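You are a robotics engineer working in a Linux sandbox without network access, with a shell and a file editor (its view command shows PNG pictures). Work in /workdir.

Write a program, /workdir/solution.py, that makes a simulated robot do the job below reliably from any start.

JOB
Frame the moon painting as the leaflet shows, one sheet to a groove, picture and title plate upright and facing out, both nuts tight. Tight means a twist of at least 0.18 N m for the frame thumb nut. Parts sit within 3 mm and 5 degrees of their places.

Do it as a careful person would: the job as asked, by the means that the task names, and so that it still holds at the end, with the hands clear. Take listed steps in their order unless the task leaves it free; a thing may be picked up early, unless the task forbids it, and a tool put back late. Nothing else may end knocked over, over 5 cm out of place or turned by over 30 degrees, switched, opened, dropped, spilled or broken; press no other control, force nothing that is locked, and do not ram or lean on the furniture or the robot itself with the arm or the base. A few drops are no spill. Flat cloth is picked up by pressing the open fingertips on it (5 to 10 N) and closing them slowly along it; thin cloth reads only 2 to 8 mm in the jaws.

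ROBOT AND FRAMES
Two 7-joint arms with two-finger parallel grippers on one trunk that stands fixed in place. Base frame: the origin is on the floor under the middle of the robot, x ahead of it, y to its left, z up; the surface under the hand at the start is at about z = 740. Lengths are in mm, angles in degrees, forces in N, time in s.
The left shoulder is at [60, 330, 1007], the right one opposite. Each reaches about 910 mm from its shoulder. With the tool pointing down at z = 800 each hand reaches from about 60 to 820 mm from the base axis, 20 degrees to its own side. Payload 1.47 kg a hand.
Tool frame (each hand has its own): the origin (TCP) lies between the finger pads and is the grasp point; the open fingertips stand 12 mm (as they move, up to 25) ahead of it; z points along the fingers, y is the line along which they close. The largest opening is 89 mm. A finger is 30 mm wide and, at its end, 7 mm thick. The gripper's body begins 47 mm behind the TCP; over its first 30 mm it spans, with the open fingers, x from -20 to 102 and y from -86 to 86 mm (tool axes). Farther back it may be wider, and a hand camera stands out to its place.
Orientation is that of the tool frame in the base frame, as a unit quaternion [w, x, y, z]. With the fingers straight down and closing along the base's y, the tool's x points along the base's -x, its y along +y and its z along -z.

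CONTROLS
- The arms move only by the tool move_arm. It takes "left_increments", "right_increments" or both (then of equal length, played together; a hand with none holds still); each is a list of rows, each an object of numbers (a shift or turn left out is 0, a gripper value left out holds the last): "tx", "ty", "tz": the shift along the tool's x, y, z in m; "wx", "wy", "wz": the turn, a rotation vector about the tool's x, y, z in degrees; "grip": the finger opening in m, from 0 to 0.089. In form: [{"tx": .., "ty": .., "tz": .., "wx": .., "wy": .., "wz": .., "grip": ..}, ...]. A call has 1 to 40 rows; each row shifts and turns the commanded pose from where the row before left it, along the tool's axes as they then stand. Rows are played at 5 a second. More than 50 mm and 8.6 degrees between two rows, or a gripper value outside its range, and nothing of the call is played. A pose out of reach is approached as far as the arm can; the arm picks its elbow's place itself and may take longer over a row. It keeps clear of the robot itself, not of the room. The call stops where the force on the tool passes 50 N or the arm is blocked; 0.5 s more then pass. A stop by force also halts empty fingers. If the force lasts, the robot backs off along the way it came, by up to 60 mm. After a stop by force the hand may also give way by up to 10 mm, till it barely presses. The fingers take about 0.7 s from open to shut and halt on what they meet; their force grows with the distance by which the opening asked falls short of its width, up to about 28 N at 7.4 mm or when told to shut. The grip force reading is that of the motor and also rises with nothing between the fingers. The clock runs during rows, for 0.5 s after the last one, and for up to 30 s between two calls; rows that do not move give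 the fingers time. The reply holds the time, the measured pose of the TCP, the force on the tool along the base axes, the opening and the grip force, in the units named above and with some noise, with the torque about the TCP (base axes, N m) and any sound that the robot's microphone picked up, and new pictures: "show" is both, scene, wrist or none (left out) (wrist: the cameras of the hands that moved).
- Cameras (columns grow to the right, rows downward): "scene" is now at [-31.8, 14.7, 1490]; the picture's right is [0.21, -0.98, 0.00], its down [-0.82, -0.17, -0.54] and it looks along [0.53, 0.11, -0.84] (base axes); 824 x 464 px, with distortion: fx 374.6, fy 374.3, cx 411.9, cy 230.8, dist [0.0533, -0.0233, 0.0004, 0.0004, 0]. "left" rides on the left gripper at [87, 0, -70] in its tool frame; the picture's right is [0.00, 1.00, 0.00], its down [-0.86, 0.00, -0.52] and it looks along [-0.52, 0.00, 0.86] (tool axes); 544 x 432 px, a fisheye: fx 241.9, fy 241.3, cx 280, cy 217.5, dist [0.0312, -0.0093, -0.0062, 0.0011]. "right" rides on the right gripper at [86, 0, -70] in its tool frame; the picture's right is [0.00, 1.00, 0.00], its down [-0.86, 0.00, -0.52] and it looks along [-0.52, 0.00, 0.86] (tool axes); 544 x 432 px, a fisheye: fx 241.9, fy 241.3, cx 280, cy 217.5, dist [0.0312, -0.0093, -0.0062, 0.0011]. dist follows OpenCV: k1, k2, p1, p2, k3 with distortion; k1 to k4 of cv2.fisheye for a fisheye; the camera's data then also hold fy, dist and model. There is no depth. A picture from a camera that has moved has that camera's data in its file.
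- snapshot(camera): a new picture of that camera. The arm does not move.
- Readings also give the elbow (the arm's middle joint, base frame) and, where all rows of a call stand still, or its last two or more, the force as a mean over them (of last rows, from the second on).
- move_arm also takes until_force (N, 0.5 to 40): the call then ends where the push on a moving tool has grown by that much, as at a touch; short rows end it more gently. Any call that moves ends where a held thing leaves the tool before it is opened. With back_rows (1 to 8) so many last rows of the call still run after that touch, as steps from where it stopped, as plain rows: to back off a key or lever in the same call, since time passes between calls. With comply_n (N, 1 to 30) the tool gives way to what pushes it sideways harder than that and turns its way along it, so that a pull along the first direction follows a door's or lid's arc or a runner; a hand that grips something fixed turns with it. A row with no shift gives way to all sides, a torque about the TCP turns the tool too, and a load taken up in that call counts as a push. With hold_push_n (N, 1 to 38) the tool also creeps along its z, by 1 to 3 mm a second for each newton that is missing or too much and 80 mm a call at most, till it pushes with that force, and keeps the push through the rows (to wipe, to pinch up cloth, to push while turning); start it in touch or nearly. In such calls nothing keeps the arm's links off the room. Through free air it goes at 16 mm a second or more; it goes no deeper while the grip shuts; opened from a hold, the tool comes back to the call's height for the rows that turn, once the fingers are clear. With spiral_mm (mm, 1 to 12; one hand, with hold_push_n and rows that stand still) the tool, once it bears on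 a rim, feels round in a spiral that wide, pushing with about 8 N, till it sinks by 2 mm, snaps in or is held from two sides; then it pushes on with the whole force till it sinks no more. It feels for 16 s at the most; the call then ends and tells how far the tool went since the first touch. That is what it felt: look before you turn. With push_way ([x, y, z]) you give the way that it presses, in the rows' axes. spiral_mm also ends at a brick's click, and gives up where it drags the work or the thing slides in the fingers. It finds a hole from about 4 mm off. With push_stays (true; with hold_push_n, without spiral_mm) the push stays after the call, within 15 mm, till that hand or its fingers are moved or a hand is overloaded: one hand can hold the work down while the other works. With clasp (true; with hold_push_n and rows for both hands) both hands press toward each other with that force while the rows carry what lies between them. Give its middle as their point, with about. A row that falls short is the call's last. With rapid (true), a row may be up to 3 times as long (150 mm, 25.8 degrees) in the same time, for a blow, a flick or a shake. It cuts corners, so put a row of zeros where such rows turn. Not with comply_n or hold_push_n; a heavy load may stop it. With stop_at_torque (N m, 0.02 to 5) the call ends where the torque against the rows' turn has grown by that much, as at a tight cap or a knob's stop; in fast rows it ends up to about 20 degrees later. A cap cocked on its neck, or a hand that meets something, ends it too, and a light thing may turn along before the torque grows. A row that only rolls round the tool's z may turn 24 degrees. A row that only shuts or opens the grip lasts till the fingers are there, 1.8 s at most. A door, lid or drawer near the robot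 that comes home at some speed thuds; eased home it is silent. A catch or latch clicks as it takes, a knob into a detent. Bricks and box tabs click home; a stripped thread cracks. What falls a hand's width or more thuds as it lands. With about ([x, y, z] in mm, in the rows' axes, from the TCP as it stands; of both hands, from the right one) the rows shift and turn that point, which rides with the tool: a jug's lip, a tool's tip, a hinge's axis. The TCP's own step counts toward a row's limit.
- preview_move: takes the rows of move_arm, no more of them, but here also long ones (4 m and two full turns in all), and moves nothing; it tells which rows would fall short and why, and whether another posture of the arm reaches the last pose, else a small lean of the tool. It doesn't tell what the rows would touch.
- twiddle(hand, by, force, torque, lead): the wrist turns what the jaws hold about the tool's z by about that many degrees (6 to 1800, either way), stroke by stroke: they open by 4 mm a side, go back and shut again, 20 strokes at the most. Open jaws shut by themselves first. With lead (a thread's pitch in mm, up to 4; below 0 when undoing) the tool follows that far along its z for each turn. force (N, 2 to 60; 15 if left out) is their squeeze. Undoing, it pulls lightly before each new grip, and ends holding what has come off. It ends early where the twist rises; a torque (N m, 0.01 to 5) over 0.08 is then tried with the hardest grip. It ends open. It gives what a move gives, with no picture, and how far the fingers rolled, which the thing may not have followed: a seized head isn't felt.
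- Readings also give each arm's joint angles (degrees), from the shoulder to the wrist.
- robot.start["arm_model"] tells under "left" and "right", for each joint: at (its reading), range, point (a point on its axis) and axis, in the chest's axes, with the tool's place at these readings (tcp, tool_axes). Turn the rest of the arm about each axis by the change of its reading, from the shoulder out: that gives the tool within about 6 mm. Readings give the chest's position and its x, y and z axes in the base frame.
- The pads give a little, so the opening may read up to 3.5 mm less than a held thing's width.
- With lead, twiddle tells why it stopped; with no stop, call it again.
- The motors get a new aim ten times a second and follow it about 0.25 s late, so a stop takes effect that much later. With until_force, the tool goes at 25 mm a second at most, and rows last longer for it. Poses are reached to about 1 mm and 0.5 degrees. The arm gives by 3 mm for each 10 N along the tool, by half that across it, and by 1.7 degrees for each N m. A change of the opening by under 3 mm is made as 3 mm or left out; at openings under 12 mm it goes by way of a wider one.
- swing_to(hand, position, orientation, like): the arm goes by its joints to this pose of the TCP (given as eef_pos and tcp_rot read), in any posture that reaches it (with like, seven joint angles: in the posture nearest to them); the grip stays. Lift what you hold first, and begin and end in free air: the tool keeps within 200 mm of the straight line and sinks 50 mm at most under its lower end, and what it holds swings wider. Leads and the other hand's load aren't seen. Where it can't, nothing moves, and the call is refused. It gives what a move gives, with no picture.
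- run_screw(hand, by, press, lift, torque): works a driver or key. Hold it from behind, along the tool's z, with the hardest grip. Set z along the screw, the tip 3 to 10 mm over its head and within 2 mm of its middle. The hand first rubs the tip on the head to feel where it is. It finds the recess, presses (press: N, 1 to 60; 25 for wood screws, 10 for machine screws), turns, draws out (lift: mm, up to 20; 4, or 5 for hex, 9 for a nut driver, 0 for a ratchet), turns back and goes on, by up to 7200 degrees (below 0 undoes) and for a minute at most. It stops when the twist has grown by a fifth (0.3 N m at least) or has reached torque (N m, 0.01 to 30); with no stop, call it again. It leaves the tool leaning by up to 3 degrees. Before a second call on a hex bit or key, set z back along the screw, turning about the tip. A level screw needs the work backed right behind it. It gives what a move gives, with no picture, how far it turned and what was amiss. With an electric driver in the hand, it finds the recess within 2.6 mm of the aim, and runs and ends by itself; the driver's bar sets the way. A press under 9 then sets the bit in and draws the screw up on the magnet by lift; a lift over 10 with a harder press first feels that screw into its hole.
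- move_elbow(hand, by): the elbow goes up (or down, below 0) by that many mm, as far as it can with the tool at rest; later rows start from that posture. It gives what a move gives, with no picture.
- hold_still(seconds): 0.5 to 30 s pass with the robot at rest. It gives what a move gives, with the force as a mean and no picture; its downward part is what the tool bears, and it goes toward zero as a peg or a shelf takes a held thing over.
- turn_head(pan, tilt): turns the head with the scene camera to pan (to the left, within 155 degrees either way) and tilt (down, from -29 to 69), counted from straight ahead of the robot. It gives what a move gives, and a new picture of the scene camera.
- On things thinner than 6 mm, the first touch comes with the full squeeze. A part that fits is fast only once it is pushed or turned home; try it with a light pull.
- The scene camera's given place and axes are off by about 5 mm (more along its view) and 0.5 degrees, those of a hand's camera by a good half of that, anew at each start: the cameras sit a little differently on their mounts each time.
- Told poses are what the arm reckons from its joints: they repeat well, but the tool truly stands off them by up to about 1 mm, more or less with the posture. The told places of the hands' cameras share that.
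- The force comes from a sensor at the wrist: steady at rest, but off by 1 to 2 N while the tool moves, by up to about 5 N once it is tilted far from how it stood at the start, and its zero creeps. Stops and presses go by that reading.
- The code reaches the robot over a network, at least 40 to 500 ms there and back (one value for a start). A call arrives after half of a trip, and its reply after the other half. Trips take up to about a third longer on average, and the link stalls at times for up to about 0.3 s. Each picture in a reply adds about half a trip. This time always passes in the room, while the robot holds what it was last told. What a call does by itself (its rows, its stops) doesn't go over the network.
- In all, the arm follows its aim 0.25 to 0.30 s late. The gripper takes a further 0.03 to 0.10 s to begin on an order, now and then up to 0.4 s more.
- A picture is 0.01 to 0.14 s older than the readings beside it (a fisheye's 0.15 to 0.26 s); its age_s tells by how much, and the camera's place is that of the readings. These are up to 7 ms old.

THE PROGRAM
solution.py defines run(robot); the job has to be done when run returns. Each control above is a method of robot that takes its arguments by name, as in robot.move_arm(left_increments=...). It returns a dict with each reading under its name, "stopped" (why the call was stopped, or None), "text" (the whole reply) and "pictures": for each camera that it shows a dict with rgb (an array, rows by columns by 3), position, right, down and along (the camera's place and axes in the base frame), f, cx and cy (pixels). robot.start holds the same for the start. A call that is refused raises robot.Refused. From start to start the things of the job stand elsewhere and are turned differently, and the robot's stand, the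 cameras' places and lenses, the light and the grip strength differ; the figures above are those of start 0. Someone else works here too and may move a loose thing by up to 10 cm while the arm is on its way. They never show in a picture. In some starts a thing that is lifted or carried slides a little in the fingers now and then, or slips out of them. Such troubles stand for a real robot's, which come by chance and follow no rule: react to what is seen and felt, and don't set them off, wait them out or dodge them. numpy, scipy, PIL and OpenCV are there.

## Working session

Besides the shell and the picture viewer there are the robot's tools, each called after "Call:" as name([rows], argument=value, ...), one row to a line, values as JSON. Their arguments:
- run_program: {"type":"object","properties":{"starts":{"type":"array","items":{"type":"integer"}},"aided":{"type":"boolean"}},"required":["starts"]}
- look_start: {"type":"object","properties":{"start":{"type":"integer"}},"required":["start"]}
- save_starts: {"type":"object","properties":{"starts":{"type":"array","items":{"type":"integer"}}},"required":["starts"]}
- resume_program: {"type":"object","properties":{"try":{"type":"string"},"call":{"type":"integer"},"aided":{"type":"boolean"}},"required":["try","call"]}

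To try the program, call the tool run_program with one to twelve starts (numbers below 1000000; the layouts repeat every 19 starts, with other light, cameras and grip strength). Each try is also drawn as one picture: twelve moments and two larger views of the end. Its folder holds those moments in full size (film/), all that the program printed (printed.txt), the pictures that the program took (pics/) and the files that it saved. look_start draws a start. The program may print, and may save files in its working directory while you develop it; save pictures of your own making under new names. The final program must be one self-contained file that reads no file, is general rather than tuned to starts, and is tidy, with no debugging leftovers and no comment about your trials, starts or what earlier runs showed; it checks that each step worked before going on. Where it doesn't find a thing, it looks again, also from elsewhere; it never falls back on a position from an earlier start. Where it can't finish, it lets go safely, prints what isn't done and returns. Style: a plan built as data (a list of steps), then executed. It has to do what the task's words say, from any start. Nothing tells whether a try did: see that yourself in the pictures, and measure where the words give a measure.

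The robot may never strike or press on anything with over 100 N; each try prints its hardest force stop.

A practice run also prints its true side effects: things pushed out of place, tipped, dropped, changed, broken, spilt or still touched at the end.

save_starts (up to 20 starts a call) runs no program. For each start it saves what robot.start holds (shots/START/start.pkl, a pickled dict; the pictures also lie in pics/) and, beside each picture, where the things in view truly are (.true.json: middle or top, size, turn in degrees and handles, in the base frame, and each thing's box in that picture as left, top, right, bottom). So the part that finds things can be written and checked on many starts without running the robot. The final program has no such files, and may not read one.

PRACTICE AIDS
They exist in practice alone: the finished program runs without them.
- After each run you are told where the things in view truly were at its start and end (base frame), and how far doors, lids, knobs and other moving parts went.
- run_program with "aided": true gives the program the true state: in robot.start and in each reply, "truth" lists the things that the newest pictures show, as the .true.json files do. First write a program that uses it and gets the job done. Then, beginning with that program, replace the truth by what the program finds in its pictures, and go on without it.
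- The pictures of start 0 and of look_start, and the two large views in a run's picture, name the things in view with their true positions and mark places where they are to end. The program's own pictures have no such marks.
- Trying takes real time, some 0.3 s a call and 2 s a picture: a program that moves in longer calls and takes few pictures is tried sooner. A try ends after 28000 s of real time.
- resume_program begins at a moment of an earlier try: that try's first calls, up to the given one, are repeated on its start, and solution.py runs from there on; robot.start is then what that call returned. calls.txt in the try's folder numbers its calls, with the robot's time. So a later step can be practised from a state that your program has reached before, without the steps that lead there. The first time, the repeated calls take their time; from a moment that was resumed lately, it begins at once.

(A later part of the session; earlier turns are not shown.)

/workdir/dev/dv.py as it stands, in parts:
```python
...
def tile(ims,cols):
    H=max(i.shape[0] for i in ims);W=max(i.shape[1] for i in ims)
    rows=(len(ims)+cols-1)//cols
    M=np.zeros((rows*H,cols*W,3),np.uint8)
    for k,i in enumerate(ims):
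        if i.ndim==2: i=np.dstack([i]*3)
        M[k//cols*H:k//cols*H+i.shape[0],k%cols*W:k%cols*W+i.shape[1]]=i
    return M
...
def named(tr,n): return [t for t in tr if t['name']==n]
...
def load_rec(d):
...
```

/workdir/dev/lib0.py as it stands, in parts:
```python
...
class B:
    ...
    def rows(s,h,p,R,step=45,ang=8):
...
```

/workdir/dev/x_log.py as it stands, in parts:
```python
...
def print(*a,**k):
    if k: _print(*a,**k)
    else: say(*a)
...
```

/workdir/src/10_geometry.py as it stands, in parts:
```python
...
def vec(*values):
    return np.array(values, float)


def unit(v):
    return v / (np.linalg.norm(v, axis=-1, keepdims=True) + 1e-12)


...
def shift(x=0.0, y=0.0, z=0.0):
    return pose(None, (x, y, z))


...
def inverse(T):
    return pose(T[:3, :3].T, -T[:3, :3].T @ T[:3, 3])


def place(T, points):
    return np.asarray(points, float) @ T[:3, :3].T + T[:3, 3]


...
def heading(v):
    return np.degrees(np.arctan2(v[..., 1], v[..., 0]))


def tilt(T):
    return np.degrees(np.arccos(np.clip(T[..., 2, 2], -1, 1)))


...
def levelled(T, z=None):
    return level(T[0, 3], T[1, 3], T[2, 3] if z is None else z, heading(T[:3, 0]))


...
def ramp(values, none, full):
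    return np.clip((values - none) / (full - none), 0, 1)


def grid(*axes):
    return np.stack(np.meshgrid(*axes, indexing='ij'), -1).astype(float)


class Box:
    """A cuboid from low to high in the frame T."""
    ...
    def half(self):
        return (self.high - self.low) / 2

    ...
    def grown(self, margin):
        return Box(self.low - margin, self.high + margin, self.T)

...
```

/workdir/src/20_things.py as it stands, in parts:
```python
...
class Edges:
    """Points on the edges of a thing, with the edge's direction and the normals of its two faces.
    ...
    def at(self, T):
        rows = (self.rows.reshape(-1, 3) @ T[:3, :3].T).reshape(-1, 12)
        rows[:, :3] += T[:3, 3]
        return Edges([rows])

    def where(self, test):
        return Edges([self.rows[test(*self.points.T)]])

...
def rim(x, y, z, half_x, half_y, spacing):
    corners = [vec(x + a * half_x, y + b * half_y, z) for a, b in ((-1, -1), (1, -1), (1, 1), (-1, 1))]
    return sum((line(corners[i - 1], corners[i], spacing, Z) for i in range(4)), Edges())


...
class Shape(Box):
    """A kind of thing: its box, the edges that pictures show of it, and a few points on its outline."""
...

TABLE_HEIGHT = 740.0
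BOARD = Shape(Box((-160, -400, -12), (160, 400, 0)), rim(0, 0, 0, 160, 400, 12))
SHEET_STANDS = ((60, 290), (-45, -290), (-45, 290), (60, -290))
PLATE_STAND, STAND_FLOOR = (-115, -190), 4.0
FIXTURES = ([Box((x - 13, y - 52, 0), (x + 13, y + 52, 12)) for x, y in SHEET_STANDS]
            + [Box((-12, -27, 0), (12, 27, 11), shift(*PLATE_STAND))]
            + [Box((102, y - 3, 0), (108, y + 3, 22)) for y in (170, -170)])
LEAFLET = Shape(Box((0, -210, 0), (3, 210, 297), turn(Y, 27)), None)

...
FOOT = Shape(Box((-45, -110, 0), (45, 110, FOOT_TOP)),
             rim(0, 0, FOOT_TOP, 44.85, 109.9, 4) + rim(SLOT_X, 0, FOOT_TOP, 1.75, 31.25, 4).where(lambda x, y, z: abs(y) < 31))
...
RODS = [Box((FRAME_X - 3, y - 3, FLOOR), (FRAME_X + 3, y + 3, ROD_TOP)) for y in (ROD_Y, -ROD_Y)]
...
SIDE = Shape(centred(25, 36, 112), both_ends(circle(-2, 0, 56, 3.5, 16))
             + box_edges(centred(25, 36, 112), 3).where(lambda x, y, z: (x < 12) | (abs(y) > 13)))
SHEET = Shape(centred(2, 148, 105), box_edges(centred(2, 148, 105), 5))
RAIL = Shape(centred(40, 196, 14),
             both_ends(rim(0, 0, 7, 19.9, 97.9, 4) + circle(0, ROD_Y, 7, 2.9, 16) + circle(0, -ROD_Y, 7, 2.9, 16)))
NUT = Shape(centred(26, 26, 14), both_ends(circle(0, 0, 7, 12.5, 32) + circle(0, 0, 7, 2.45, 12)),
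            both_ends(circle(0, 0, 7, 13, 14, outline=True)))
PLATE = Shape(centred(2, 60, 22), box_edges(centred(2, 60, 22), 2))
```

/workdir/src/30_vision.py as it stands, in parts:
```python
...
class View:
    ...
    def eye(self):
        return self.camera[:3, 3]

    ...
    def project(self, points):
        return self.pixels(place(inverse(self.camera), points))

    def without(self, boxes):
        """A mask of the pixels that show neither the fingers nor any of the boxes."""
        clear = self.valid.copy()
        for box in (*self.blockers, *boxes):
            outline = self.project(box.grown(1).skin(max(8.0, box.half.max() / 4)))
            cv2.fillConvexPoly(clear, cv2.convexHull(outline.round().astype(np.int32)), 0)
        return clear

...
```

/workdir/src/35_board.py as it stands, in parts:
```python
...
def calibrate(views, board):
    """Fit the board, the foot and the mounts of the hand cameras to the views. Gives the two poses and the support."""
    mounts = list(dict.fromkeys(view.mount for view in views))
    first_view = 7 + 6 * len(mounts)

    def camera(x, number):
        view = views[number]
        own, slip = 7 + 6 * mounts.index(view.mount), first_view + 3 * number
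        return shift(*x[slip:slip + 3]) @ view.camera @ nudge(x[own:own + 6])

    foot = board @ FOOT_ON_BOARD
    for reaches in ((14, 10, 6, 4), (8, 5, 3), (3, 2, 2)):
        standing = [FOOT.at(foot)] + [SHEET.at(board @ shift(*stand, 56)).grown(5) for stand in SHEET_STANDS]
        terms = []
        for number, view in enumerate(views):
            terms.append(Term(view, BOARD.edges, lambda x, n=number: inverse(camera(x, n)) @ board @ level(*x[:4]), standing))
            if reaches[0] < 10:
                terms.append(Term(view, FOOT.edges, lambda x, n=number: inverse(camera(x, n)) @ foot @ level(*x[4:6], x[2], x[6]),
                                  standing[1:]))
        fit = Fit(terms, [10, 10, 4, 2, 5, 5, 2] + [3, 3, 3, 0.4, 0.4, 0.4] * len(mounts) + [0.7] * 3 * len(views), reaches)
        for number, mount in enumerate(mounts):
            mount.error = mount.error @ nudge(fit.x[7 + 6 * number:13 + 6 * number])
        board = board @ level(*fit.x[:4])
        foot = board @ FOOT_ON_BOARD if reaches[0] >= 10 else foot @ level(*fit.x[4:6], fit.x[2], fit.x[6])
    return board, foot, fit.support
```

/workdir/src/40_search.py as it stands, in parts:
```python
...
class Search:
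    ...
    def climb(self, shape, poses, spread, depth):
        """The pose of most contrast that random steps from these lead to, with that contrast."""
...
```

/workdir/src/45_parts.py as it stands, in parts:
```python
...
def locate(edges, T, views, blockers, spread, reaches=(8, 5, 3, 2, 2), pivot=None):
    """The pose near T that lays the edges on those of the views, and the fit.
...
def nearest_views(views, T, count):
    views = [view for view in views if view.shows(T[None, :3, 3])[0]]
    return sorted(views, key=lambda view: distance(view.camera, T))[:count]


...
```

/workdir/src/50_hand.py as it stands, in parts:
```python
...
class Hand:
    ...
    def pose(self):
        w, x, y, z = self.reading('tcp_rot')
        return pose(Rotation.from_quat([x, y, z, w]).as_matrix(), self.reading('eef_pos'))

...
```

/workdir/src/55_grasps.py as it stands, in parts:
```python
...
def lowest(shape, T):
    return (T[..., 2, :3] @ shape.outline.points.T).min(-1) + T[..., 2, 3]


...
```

```bash
cd /workdir && cp -r src /tmp/src_ctx5 && python3 - <<'E'
import re
def sub(f,a,b,n=1):
    s=open('src/'+f).read();assert a in s,(f,a);open('src/'+f,'w').write(s.replace(a,b,n))
sub('20_things.py','''TABLE_HEIGHT = 740.0
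BOARD = Shape(Box((-160, -400, -12), (160, 400, 0)), rim(0, 0, 0, 160, 400, 12))
SHEET_STANDS = ((60, 290), (-45, -290), (-45, 290), (60, -290))
PLATE_STAND, STAND_FLOOR = (-115, -190), 4.0
FIXTURES = ([Box((x - 13, y - 52, 0), (x + 13, y + 52, 12)) for x, y in SHEET_STANDS]
            + [Box((-12, -27, 0), (12, 27, 11), shift(*PLATE_STAND))]
            + [Box((102, y - 3, 0), (108, y + 3, 22)) for y in (170, -170)])
''','''class Stand:
    """Two slotted blocks on the board that hold a flat thing on edge. Its frame lies on the slots' floor."""

    FLOOR = 4.0

    def __init__(self, x, y, apart, depth):
        self.T, self.depth = shift(x, y, self.FLOOR), depth
        self.boxes = [Box((-15.5, at - 7, -self.FLOOR), (15.5, at + 7, depth), self.T) for at in (apart, -apart)]
        self.edges = sum((rim(side, at, depth, 7, 7, 2) for side in (8.5, -8.5) for at in (apart, -apart)), Edges())


TABLE_HEIGHT = 740.0
BOARD = Shape(Box((-160, -400, -12), (160, 400, 0)), rim(0, 0, 0, 160, 400, 12))
SHEET_STANDS = [Stand(x, y, 50, 11) for x in (60, -40) for y in (290, -290)]
PLATE_STAND = Stand(-115, -190, 20, 5)
FIXTURES = ([box for stand in (*SHEET_STANDS, PLATE_STAND) for box in stand.boxes]
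            + [Box((102, y - 3, 0), (108, y + 3, 22)) for y in (170, -170)])
''')
sub('35_board.py',"SHEET.at(board @ shift(*stand, 56)).grown(5)","SHEET.at(board @ stand.T @ shift(z=52)).grown(5)")
E
cat > src/42_fallen.py <<'E'
class OutlineSearch(Search):
    """Where the views show straight edges of any colour, other than those of the board and the known boxes."""

    WAYS = 12                       # the directions of an edge that are told apart

    def __init__(self, views, board, known):
        self.views, self.known, self.maps = views, [], []
        self.chance = np.random.default_rng(0)
        corners = place(board, grid((-160, 160), (-400, 400), (0,)).reshape(4, 3)[[0, 1, 3, 2, 0]])
        for view in views:
            clear = view.without(known)
            rims = view.project(np.linspace(corners[:-1], corners[1:], 60, axis=1))
            cv2.polylines(clear, rims.round().astype(np.int32), False, 0, 4)
            self.maps.append((self.edge_distances(view, clear), clear))

    def edge_distances(self, view, clear):
        """For each direction, how far each pixel is from an edge that runs that way."""
        lab = cv2.GaussianBlur(view.lab * np.float32((1, 2, 1.5)), (0, 0), 0.8)
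        down, right = np.gradient(lab, axis=(0, 1))
        v, u = np.mgrid[-8:9, -8:9]
        ways = [(np.cos(a), np.sin(a)) for a in np.arange(self.WAYS) * np.pi / self.WAYS]
        steps = []
        for c, s in ways:
            kernel = np.exp(-((u * c + v * s) / 5) ** 2 - ((v * c - u * s) / 0.6) ** 2)
            steps.append(np.linalg.norm(cv2.filter2D(np.float32(down * c - right * s), -1, kernel / kernel.sum()), axis=2))
        strongest = cv2.dilate(np.max(steps, 0), np.ones((5, 5)))
        edges = [(step > 0.5) & (step > 0.85 * strongest) & (clear > 0) for step in steps]
        return np.array([cv2.distanceTransform(np.uint8(~edge), cv2.DIST_L2, 3) for edge in edges])

    def contrast(self, edges, poses, depth):
        """For each pose of a flat shape, the share of its rim that lies within depth pixels of an edge."""
        points, along, _, _ = np.split(edges.rows[edges.points[:, 0] < 0], 4, axis=1)
        probes = np.float32(np.stack([points, points + along])[:, None] @ poses[:, :3, :3].transpose(0, 2, 1) + poses[:, None, :3, 3])
        total, count = np.zeros((2, len(poses)))
        for view, (distances, clear) in zip(self.views, self.maps):
            here, ahead = view.project(probes)
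            way = np.round(heading(ahead - here) * self.WAYS / 180).astype(int) % self.WAYS
            u, v = np.moveaxis(np.clip(here.round().astype(int), 0, np.array(clear.shape[::-1]) - 1), 2, 0)
            face_on = np.abs((unit(view.eye - poses[:, :3, 3]) * poses[:, :3, 0]).sum(1))
            weight = clear[v, u] * ramp(face_on, 0, 0.3)[:, None]
            total += (weight * ramp(distances[way, v, u], 1.5 * depth, 0)).sum(1)
            count += weight.sum(1)
        return total / (count + 0.5 * len(points))

    def landings(self, shape, dropped, floor, scatter, count=20000):
        """Poses in which a flat thing may have come to rest after a fall from a pose."""
        chance = self.chance
        tilts = np.where(chance.random(count) < 0.65, chance.normal(90, 12, count), chance.uniform(0, 180, count))
        angles = np.c_[heading(dropped[:3, 1]) - 90 + chance.normal(0, scatter / 2.5, count), tilts, chance.normal(0, scatter / 10, count)]
        poses = np.tile(np.eye(4), (count, 1, 1))
        poses[:, :3, :3] = Rotation.from_euler('ZYZ', angles, degrees=True).as_matrix()
        poses[:, 2, 3] = floor - lowest(shape, poses) + chance.uniform(-8, 16, count).clip(0)
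        poses[:, :2, 3] = dropped[:2, 3] + chance.normal(0, scatter, (count, 2))
        return poses


def find_fallen(shape, dropped, views, blockers, board):
    """The pose and the support of a sheet or the plate that has fallen from a pose."""
    views = nearest_views(views, levelled(dropped, board[2, 3]), 6)
    search, best = OutlineSearch(views, board, blockers), (dropped, 0.0)
    for scatter in (25, 40, 40, 60, 60, 90, 90, 130, 130):
        poses = search.landings(shape, dropped, board[2, 3], scatter)
        rough = search.climb(shape, poses, np.r_[5, 5, 5, vec(3, 6, 5) * (70 / shape.half[1]) ** 0.5], 8)[1]
        T, fit = locate(shape.edges, rough, views, blockers, (3, 3, 3, 4, 4, 4), (4, 3, 2, 2))
        merit = search.contrast(shape.outline, T[None], 2.0)[0]
        if merit > best[1] and lowest(shape, T) > board[2, 3] + BOARD.low[2] - 3:
            best = (T, merit)
        if best[1] > 0.7:
            break
    return best


E
cat > dev/t_fallen.py <<'E'
exec(open('/workdir/dev/dv.py').read())
import time
np.set_printoptions(precision=1)
TN={'backing board':'backing board','painting':'moon painting','mount':'window mount','pane':'acrylic pane','plate':'title plate'}
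SH=dict(side=SIDE,rail=RAIL,nut=NUT,plate=PLATE)
ims=[]
for s in map(int,sys.argv[1:]):
    R=load_rec('/workdir/runs/031_start%d'%s);B=R['board'];aft=[r for r in R['rec'] if r['who']=='after'][0];V=R['V'][aft['views'][0]:]
    known=[b.at(B) for b in FIXTURES]+[b.at(R['foot']) for b in (FOOT,*RODS)]+[SH.get(n,SHEET).at(T) for n,T in aft['parts']]
    for r in R['rec']:
        if r['who']!='drop': continue
        t=[t for v in V for t in named(v.truth,TN[r['name']])][0];shape=SH.get(r['name'],SHEET);t0=time.time()
        T,m=find_fallen(shape,r['T'],V,known,B)
        print(s,r['name'][:5],'drop',(inverse(B)@r['T'])[:3,3].round(),'merit %.2f'%m,'err',T[:3,3]-t['centre'],'tilt %.0f/%d'%(tilt(T),t['tilt']),'%.0fs'%(time.time()-t0),flush=True)
        if np.linalg.norm(T[:3,3]-t['centre'])<5: known.append(shape.at(T))
E
(python3 dev/t_fallen.py 0 3 9 19 > /tmp/o1 2>&1 & python3 dev/t_fallen.py 23 25 27 > /tmp/o2 2>&1; wait); cat /tmp/o1 /tmp/o2 | sed -E 's/ +/ /g; s/\[ /[/g'
```

```text
0 backi drop [47. 267. 213.] merit 0.67 err [0.5 1.4 1.6] tilt 100/100 8s
0 paint drop [-44. -290. 177.] merit 0.63 err [8.6 2. 1.1] tilt 89/90 8s
0 plate drop [-98. -164. 164.] merit 0.63 err [0.4 1.1 0.9] tilt 89/90 8s
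3 backi drop [56. 193. 249.] merit 0.62 err [0.2 -0.9 -0. ] tilt 101/79 8s
3 paint drop [-25. -225. 249.] merit 0.47 err [-94.5 -275.1 -47.1] tilt 94/6 8s
3 plate drop [-115. -188. 66.] merit 0.66 err [126.3 -330.8 -14.3] tilt 81/90 8s
9 backi drop [60. 291. 104.] merit 0.49 err [173.4 13.8 -6.7] tilt 22/5 8s
9 paint drop [-43. -290. 249.] merit 0.59 err [0.4 -1.4 1.2] tilt 82/99 8s
19 backi drop [43. 227. 249.] merit 0.55 err [0.4 0.2 -1.2] tilt 124/56 8s
19 paint drop [-45. -289. 213.] merit 0.55 err [37.9 -184.8 -19.6] tilt 91/97 7s
23 backi drop [61. 289. 213.] merit 0.49 err [0.2 0.3 0.4] tilt 100/79 8s
23 paint drop [-44. -291. 105.] merit 0.54 err [-1.2 0.9 1.6] tilt 83/97 8s
25 backi drop [60. 288. 177.] merit 0.60 err [0.8 0.6 0.4] tilt 100/100 8s
25 paint drop [-44. -293. 213.] merit 0.54 err [-1.6 3.3 -0.5] tilt 83/97 8s
27 backi drop [52. 129. 248.] merit 0.63 err [-216.8 143.4 -4.3] tilt 81/105 8s
27 paint drop [12. -97. 249.] merit 0.62 err [-0.5 1.2 1.7] tilt 80/79 9s
27 mount drop [-44. 289. 176.] merit 0.65 err [0.2 0.4 1.7] tilt 81/99 8s
27 pane drop [60. -290. 213.] merit 0.49 err [-1.6 0.9 -0.3] tilt 100/100 8s
27 plate drop [-115. -190. 85.] merit 0.70 err [302. 198.8 -19.3] tilt 71/90 8s
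```

```bash
cd /workdir && ls -la src dev && wc -l src/* && cat dev/build.sh && cat src/00_head.py src/10_geometry.py src/20_things.py src/25_gripper.py
```

```text
dev:
total 160
drwxr-xr-x 2 agent agent 4096 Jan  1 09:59 .
drwxr-xr-x 9 agent agent 4096 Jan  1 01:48 ..
-rwxr-xr-x 1 agent agent  180 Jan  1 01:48 build.sh
-rw-r--r-- 1 agent agent 1153 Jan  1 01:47 cal1.pkl
-rw-r--r-- 1 agent agent 2133 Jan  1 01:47 cal1.py
-rw-r--r-- 1 agent agent 1571 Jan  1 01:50 cal2.py
-rw-r--r-- 1 agent agent  528 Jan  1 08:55 drift.py
-rw-r--r-- 1 agent agent 5611 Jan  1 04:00 dv.py
-rw-r--r-- 1 agent agent 1333 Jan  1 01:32 e1.py
-rw-r--r-- 1 agent agent 1681 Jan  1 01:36 e2.py
-rw-r--r-- 1 agent agent  995 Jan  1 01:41 e3.py
-rw-r--r-- 1 agent agent 1271 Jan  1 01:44 e4.py
-rw-r--r-- 1 agent agent  903 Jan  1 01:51 fing.py
-rw-r--r-- 1 agent agent 1915 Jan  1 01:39 geo.py
-rwxr-xr-x 1 agent agent  303 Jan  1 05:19 lg.sh
-rw-r--r-- 1 agent agent 3250 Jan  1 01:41 lib0.py
-rw-r--r-- 1 agent agent  758 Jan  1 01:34 mont.py
-rw-r--r-- 1 agent agent  311 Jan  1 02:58 t_board.py
-rw-r--r-- 1 agent agent  477 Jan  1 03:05 t_cal.py
-rw-r--r-- 1 agent agent  497 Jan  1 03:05 t_cal2.py
-rw-r--r-- 1 agent agent 2870 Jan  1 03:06 t_col.py
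-rw-r--r-- 1 agent agent 1046 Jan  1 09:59 t_fallen.py
-rw-r--r-- 1 agent agent  364 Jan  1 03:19 t_leaf.py
-rw-r--r-- 1 agent agent  366 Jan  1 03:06 t_maps.py
-rw-r--r-- 1 agent agent 1866 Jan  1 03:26 t_model.py
-rw-r--r-- 1 agent agent 1808 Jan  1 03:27 t_parts.py
-rw-r--r-- 1 agent agent 2466 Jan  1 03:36 t_plan.py
-rw-r--r-- 1 agent agent 1214 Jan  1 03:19 t_search.py
-rw-r--r-- 1 agent agent 1683 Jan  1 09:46 x_drop.py
-rw-r--r-- 1 agent agent 6025 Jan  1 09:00 x_log.py
-rw-r--r-- 1 agent agent  896 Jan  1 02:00 x_noise.py
-rw-r--r-- 1 agent agent  994 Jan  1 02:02 x_phys.py
-rw-r--r-- 1 agent agent 1182 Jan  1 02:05 x_phys2.py
-rw-r--r-- 1 agent agent  947 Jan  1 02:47 x_phys3.py
-rw-r--r-- 1 agent agent 1216 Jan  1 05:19 x_probe.py
-rw-r--r-- 1 agent agent 1244 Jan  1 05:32 x_steps.py
-rw-r--r-- 1 agent agent 1284 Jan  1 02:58 x_survey.py
-rw-r--r-- 1 agent agent 2239 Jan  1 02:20 xlib.py

src:
total 116
drwxr-xr-x 2 agent agent  4096 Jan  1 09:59 .
drwxr-xr-x 9 agent agent  4096 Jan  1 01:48 ..
-rw-r--r-- 1 agent agent   173 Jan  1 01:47 00_head.py
-rw-r--r-- 1 agent agent  5331 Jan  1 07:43 10_geometry.py
-rw-r--r-- 1 agent agent  6187 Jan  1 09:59 20_things.py
-rw-r--r-- 1 agent agent  1347 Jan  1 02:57 25_gripper.py
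-rw-r--r-- 1 agent agent  7985 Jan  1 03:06 30_vision.py
-rw-r--r-- 1 agent agent  2972 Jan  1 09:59 35_board.py
-rw-r--r-- 1 agent agent  5966 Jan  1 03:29 40_search.py
-rw-r--r-- 1 agent agent  4382 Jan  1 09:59 42_fallen.py
-rw-r--r-- 1 agent agent  3730 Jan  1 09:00 45_parts.py
-rw-r--r-- 1 agent agent 10103 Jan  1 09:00 50_hand.py
-rw-r--r-- 1 agent agent  2850 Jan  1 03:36 55_grasps.py
-rw-r--r-- 1 agent agent  7313 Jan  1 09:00 60_scene.py
-rw-r--r-- 1 agent agent 16259 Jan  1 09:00 70_job.py
-rw-r--r-- 1 agent agent  7271 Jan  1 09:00 80_steps.py
-rw-r--r-- 1 agent agent  1915 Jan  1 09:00 90_plan.py
    9 src/00_head.py
  168 src/10_geometry.py
  133 src/20_things.py
   31 src/25_gripper.py
  153 src/30_vision.py
   53 src/35_board.py
  104 src/40_search.py
   72 src/42_fallen.py
   71 src/45_parts.py
  219 src/50_hand.py
   69 src/55_grasps.py
  140 src/60_scene.py
  312 src/70_job.py
  159 src/80_steps.py
   43 src/90_plan.py
 1736 total
#!/bin/bash
# build.sh [extra files]: concatenate the sources into solution.py
cd /workdir; cat src/*.py "$@" > solution.py; python3 -m py_compile solution.py && wc -l solution.py
"""Frame the moon painting as the leaflet shows."""

import itertools

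import cv2
import numpy as np
from scipy import ndimage
from scipy.spatial.transform import Rotation

# ---------------------------------------------------------------- geometry
# Lengths are in mm and angles in degrees. A pose is a 4 x 4 matrix.

X, Y, Z = np.eye(3)


def vec(*values):
    return np.array(values, float)


def unit(v):
    return v / (np.linalg.norm(v, axis=-1, keepdims=True) + 1e-12)


def pose(axes=None, origin=(0, 0, 0)):
    T = np.eye(4)
    if axes is not None:
        T[:3, :3] = axes
    T[:3, 3] = origin
    return T


def shift(x=0.0, y=0.0, z=0.0):
    return pose(None, (x, y, z))


def turn(axis, degrees):
    return pose(cv2.Rodrigues(np.radians(degrees) * np.asarray(axis, float))[0])


def nudge(step):
    """The pose that shifts by step[:3] and turns by the rotation vector step[3:]."""
    return pose(cv2.Rodrigues(np.radians(np.asarray(step[3:6], float)))[0], step[:3])


def inverse(T):
    return pose(T[:3, :3].T, -T[:3, :3].T @ T[:3, 3])


def place(T, points):
    return np.asarray(points, float) @ T[:3, :3].T + T[:3, 3]


def turn_vector(axes):
    return Rotation.from_matrix(axes[:3, :3]).as_rotvec(degrees=True)


def step_of(T):
    """The shift and the rotation vector of a pose."""
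    return np.r_[T[:3, 3], turn_vector(T)]


def quaternion(T):
    return np.roll(Rotation.from_matrix(T[:3, :3]).as_quat(), 1).tolist()


def distance(S, T):
    return float(np.linalg.norm(S[:3, 3] - T[:3, 3]))


def offset(S, T):
    """The distance as seen from above."""
    return float(np.linalg.norm(S[:2, 3] - T[:2, 3]))


def angle(S, T):
    return float(np.linalg.norm(turn_vector(S[:3, :3].T @ T[:3, :3])))


def wrap(degrees):
    return (degrees + 180) % 360 - 180


def heading(v):
    return np.degrees(np.arctan2(v[..., 1], v[..., 0]))


def tilt(T):
    return np.degrees(np.arccos(np.clip(T[..., 2, 2], -1, 1)))


def level(x, y, z, yaw):
    return shift(x, y, z) @ turn(Z, yaw)


def levelled(T, z=None):
    return level(T[0, 3], T[1, 3], T[2, 3] if z is None else z, heading(T[:3, 0]))


def raised(T, height):
    return shift(z=height) @ T


def ramp(values, none, full):
    return np.clip((values - none) / (full - none), 0, 1)


def grid(*axes):
    return np.stack(np.meshgrid(*axes, indexing='ij'), -1).astype(float)


class Box:
    """A cuboid from low to high in the frame T."""

    def __init__(self, low, high, T=None):
        self.low, self.high = np.minimum(low, high).astype(float), np.maximum(low, high).astype(float)
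        self.T = np.eye(4) if T is None else T

    @property
    def middle(self):
        return self.T @ shift(*(self.low + self.high) / 2)

    @property
    def half(self):
        return (self.high - self.low) / 2

    def at(self, T):
        return Box(self.low, self.high, T @ self.T)

    def grown(self, margin):
        return Box(self.low - margin, self.high + margin, self.T)

    def local(self, points):
        return (points - self.T[:3, 3]) @ self.T[:3, :3]

    def gap(self, points):
        """Distance of each point from the box, below zero inside it."""
        q = self.local(points)
        d = np.maximum(self.low - q, q - self.high)
        return np.linalg.norm(np.maximum(d, 0), axis=-1) + np.minimum(d.max(-1), 0)

    def hides(self, eye, points, slack=1.5):
        """Whether the box lies between the eye and each point."""
        start = self.local(eye)
        ray = self.local(points) - start
        ray = np.where(np.abs(ray) < 1e-9, 1e-9, ray)
        a, b = (self.low - start) / ray, (self.high - start) / ray
        enter, leave = np.minimum(a, b).max(-1), np.maximum(a, b).min(-1)
        return (enter < leave) & (leave > 0) & (enter < 1 - slack / np.linalg.norm(ray, axis=-1))

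    def skin(self, spacing):
        """Points all over the box's faces."""
        counts = np.maximum(2, np.ceil((self.high - self.low) / spacing).astype(int) + 1)
        points = grid(*[np.linspace(a, b, n) for a, b, n in zip(self.low, self.high, counts)]).reshape(-1, 3)
        outer = (np.isclose(points, self.low) | np.isclose(points, self.high)).any(1)
        return place(self.T, points[outer])


def clearance(poses, boxes, obstacles, enough=30.0):
    """For each pose, the least gap between the boxes that ride on it and the obstacles."""
    gaps = np.full(len(poses), enough)
    mine, my_half = np.asarray(poses)[:, None] @ [box.middle for box in boxes], np.array([box.half for box in boxes])
    theirs, their_half = np.array([box.middle for box in obstacles]), np.array([box.half for box in obstacles])
    my_span = (np.abs(mine[..., :3, :3]) * my_half[:, None]).sum(-1)
    their_span = (np.abs(theirs[:, :3, :3]) * their_half[:, None]).sum(-1)
    apart = np.abs(mine[:, :, None, :3, 3] - theirs[:, :3, 3]) - my_span[:, :, None] - their_span
    i, j, k = np.nonzero(apart.max(-1) < enough)
    a, b = mine[i, j, :3, :3].transpose(0, 2, 1), theirs[k, :3, :3].transpose(0, 2, 1)
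    across = np.cross(a[:, :, None], b[:, None]).reshape(-1, 9, 3)
    across = np.where(np.linalg.norm(across, axis=2, keepdims=True) > 1e-3, unit(across), Z)
    ways = np.concatenate([a, b, across], 1)
    gap = (np.abs(ways @ (mine[i, j, :3, 3] - theirs[k, :3, 3])[..., None])
           - np.abs(ways @ a.transpose(0, 2, 1)) @ my_half[j, :, None]
           - np.abs(ways @ b.transpose(0, 2, 1)) @ their_half[k, :, None])
    np.minimum.at(gaps, i, gap.max((1, 2), initial=-np.inf))
    return gaps


# ---------------------------------------------------------------- edge models

class Edges:
    """Points on the edges of a thing, with the edge's direction and the normals of its two faces.

    A point with two normals counts where it lies on the outline, one with a single normal (a rim,
    a mark) wherever its face is seen.
    """

    def __init__(self, rows=()):
        self.rows = np.vstack([np.zeros((0, 12)), *rows])
        self.points = self.rows[:, :3]

    def __add__(self, other):
        return Edges([self.rows, other.rows])

    def at(self, T):
        rows = (self.rows.reshape(-1, 3) @ T[:3, :3].T).reshape(-1, 12)
        rows[:, :3] += T[:3, 3]
        return Edges([rows])

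    def where(self, test):
        return Edges([self.rows[test(*self.points.T)]])

    def seen_from(self, eye):
        points, along, first, second = np.split(self.rows, 4, axis=1)
        sight = unit(eye - points)
        a, b = (first * sight).sum(1), (second * sight).sum(1)
        keep = np.where(second.any(1), (a > 0) != (b > 0), a > 0.2)
        return points[keep], along[keep]


def line(start, end, spacing, first, second=(0, 0, 0), trim=1.5):
    start, end = np.asarray(start, float), np.asarray(end, float)
    length = np.linalg.norm(end - start)
    steps = np.linspace(trim, length - trim, max(2, int(length / spacing))) / length
    rest = np.tile(np.r_[unit(end - start), first, second], (len(steps), 1))
    return Edges([np.c_[start + steps[:, None] * (end - start), rest]])


def rim(x, y, z, half_x, half_y, spacing):
    corners = [vec(x + a * half_x, y + b * half_y, z) for a, b in ((-1, -1), (1, -1), (1, 1), (-1, 1))]
    return sum((line(corners[i - 1], corners[i], spacing, Z) for i in range(4)), Edges())


def circle(x, y, z, radius, count, outline=False):
    """A level circle: a mark on a face, or with outline the edge of a cylinder's end."""
    angles = np.linspace(0, 2 * np.pi, count, endpoint=False)
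    out = np.c_[np.cos(angles), np.sin(angles), 0 * angles]
    return Edges([np.c_[vec(x, y, z) + radius * out, np.cross(Z, out), np.tile(Z, (count, 1)), out * outline]])


def post(x, y, low, high, radius, spacing):
    """The outline of an upright cylinder."""
    out = [turn(Z, yaw)[:3, 0] for yaw in range(0, 360, 15)]
    feet = [vec(x, y, 0) + radius * unit(out[i - 1] + out[i]) for i in range(len(out))]
    return sum((line(foot + low * Z, foot + high * Z, spacing, out[i - 1], out[i]) for i, foot in enumerate(feet)), Edges())


def both_ends(edges):
    """The edges of a thing's top, and the same at its bottom."""
    return edges + edges.at(np.diag([1, 1, -1, 1]))


def box_edges(box, spacing):
    edges, ends = Edges(), (box.low, box.high)
    for i in range(3):
        j, k = (i + 1) % 3, (i + 2) % 3
        if box.high[i] - box.low[i] < 4:
            continue
        for a, b in itertools.product((0, 1), repeat=2):
            start, end = box.low.copy(), box.high.copy()
            start[j] = end[j] = ends[a][j]
            start[k] = end[k] = ends[b][k]
            edges += line(start, end, spacing, np.eye(3)[j] * (2 * a - 1), np.eye(3)[k] * (2 * b - 1))
    return edges.at(box.T)


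class Shape(Box):
    """A kind of thing: its box, the edges that pictures show of it, and a few points on its outline."""

    def __init__(self, box, edges, outline=None):
        super().__init__(box.low, box.high, box.T)
        self.edges, self.outline = edges, outline or box_edges(box, box.half.sum() / 5)


def centred(*size):
    return Box(-vec(*size) / 2, vec(*size) / 2)


# ---------------------------------------------------------------- the things of the job
# The board's frame lies in the middle of its top, x away from the robot and z up. The foot's and the
# leaflet's lie on their bases, with the same axes. The other parts have theirs in their middles.

class Stand:
    """Two slotted blocks on the board that hold a flat thing on edge. Its frame lies on the slots' floor."""

    FLOOR = 4.0

    def __init__(self, x, y, apart, depth):
        self.T, self.depth = shift(x, y, self.FLOOR), depth
        self.boxes = [Box((-15.5, at - 7, -self.FLOOR), (15.5, at + 7, depth), self.T) for at in (apart, -apart)]
        self.edges = sum((rim(side, at, depth, 7, 7, 2) for side in (8.5, -8.5) for at in (apart, -apart)), Edges())


TABLE_HEIGHT = 740.0
BOARD = Shape(Box((-160, -400, -12), (160, 400, 0)), rim(0, 0, 0, 160, 400, 12))
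SHEET_STANDS = [Stand(x, y, 50, 11) for x in (60, -40) for y in (290, -290)]
PLATE_STAND = Stand(-115, -190, 20, 5)
FIXTURES = ([box for stand in (*SHEET_STANDS, PLATE_STAND) for box in stand.boxes]
            + [Box((102, y - 3, 0), (108, y + 3, 22)) for y in (170, -170)])
LEAFLET = Shape(Box((0, -210, 0), (3, 210, 297), turn(Y, 27)), None)

FOOT_ON_BOARD, FOOT_TOP, SIDE_TOP = shift(30), 21.5, 128.0
FRAME_X, ROD_Y, ROD_TOP, POCKET_Y = 8.0, 83.8, 153.0, 81.8
SLOT_X, FLOOR = -32.1, 16.0                         # pockets and slot have their floor at the same height
GROOVES = (9.75, 3.25, -3.25, -9.75)                # from the back of the frame to its front
FOOT = Shape(Box((-45, -110, 0), (45, 110, FOOT_TOP)),
             rim(0, 0, FOOT_TOP, 44.85, 109.9, 4) + rim(SLOT_X, 0, FOOT_TOP, 1.75, 31.25, 4).where(lambda x, y, z: abs(y) < 31))
FRAME_EDGES = sum((post(FRAME_X, y, 80, ROD_TOP, 2.5, 3) for y in (ROD_Y, -ROD_Y)), FOOT.edges)
RODS = [Box((FRAME_X - 3, y - 3, FLOOR), (FRAME_X + 3, y + 3, ROD_TOP)) for y in (ROD_Y, -ROD_Y)]

# A side has its grooves toward +x and their mouths at +z. The sheets and the plate face toward -x.
SIDE = Shape(centred(25, 36, 112), both_ends(circle(-2, 0, 56, 3.5, 16))
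             + box_edges(centred(25, 36, 112), 3).where(lambda x, y, z: (x < 12) | (abs(y) > 13)))
SHEET = Shape(centred(2, 148, 105), box_edges(centred(2, 148, 105), 5))
RAIL = Shape(centred(40, 196, 14),
             both_ends(rim(0, 0, 7, 19.9, 97.9, 4) + circle(0, ROD_Y, 7, 2.9, 16) + circle(0, -ROD_Y, 7, 2.9, 16)))
NUT = Shape(centred(26, 26, 14), both_ends(circle(0, 0, 7, 12.5, 32) + circle(0, 0, 7, 2.45, 12)),
            both_ends(circle(0, 0, 7, 13, 14, outline=True)))
PLATE = Shape(centred(2, 60, 22), box_edges(centred(2, 60, 22), 2))


# ---------------------------------------------------------------- the gripper

GRIPPER_BODY = [Box((-31, -56, -150), (31, 56, -47)),           # the housing
                Box((-59, -20, -140), (-25, 20, -76)),          # the cable's plug
                Box((25, -24, -115), (111, 24, -62)),           # the camera
                Box((-50, -50, -205), (50, 50, -110)),          # the wrist
                Box((-105, -105, -300), (105, 105, -205))]      # wherever the forearm may join it


def tip_reach(opening):
    """How far the fingertips stand ahead of the TCP."""
    return float(np.interp(opening, (0, 20, 36, 50, 70, 89), (24.2, 25.2, 24.8, 23.0, 18.7, 12.6)))


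def finger_boxes(opening):
    """Boxes round both fingers and their links, in the tool's frame."""
    half, tip = opening / 2, tip_reach(opening)
    knuckle = min(half + 52, 87)
    boxes = []
    for side in (1, -1):
        boxes.append(Box((-15, side * half, tip - 44), (15, side * (half + 7.5), tip)))
        boxes.append(Box((-9, side * half, tip - 44), (9, side * (half + 14), tip - 9)))
        boxes.append(Box((-12, side * half, -47), (12, side * (half + 27), tip - 33)))
        boxes.append(Box((-12, side * min(half, 22), -77), (12, side * knuckle, -30)))
    return boxes


def gripper_boxes(opening):
    return GRIPPER_BODY + finger_boxes(opening)
```

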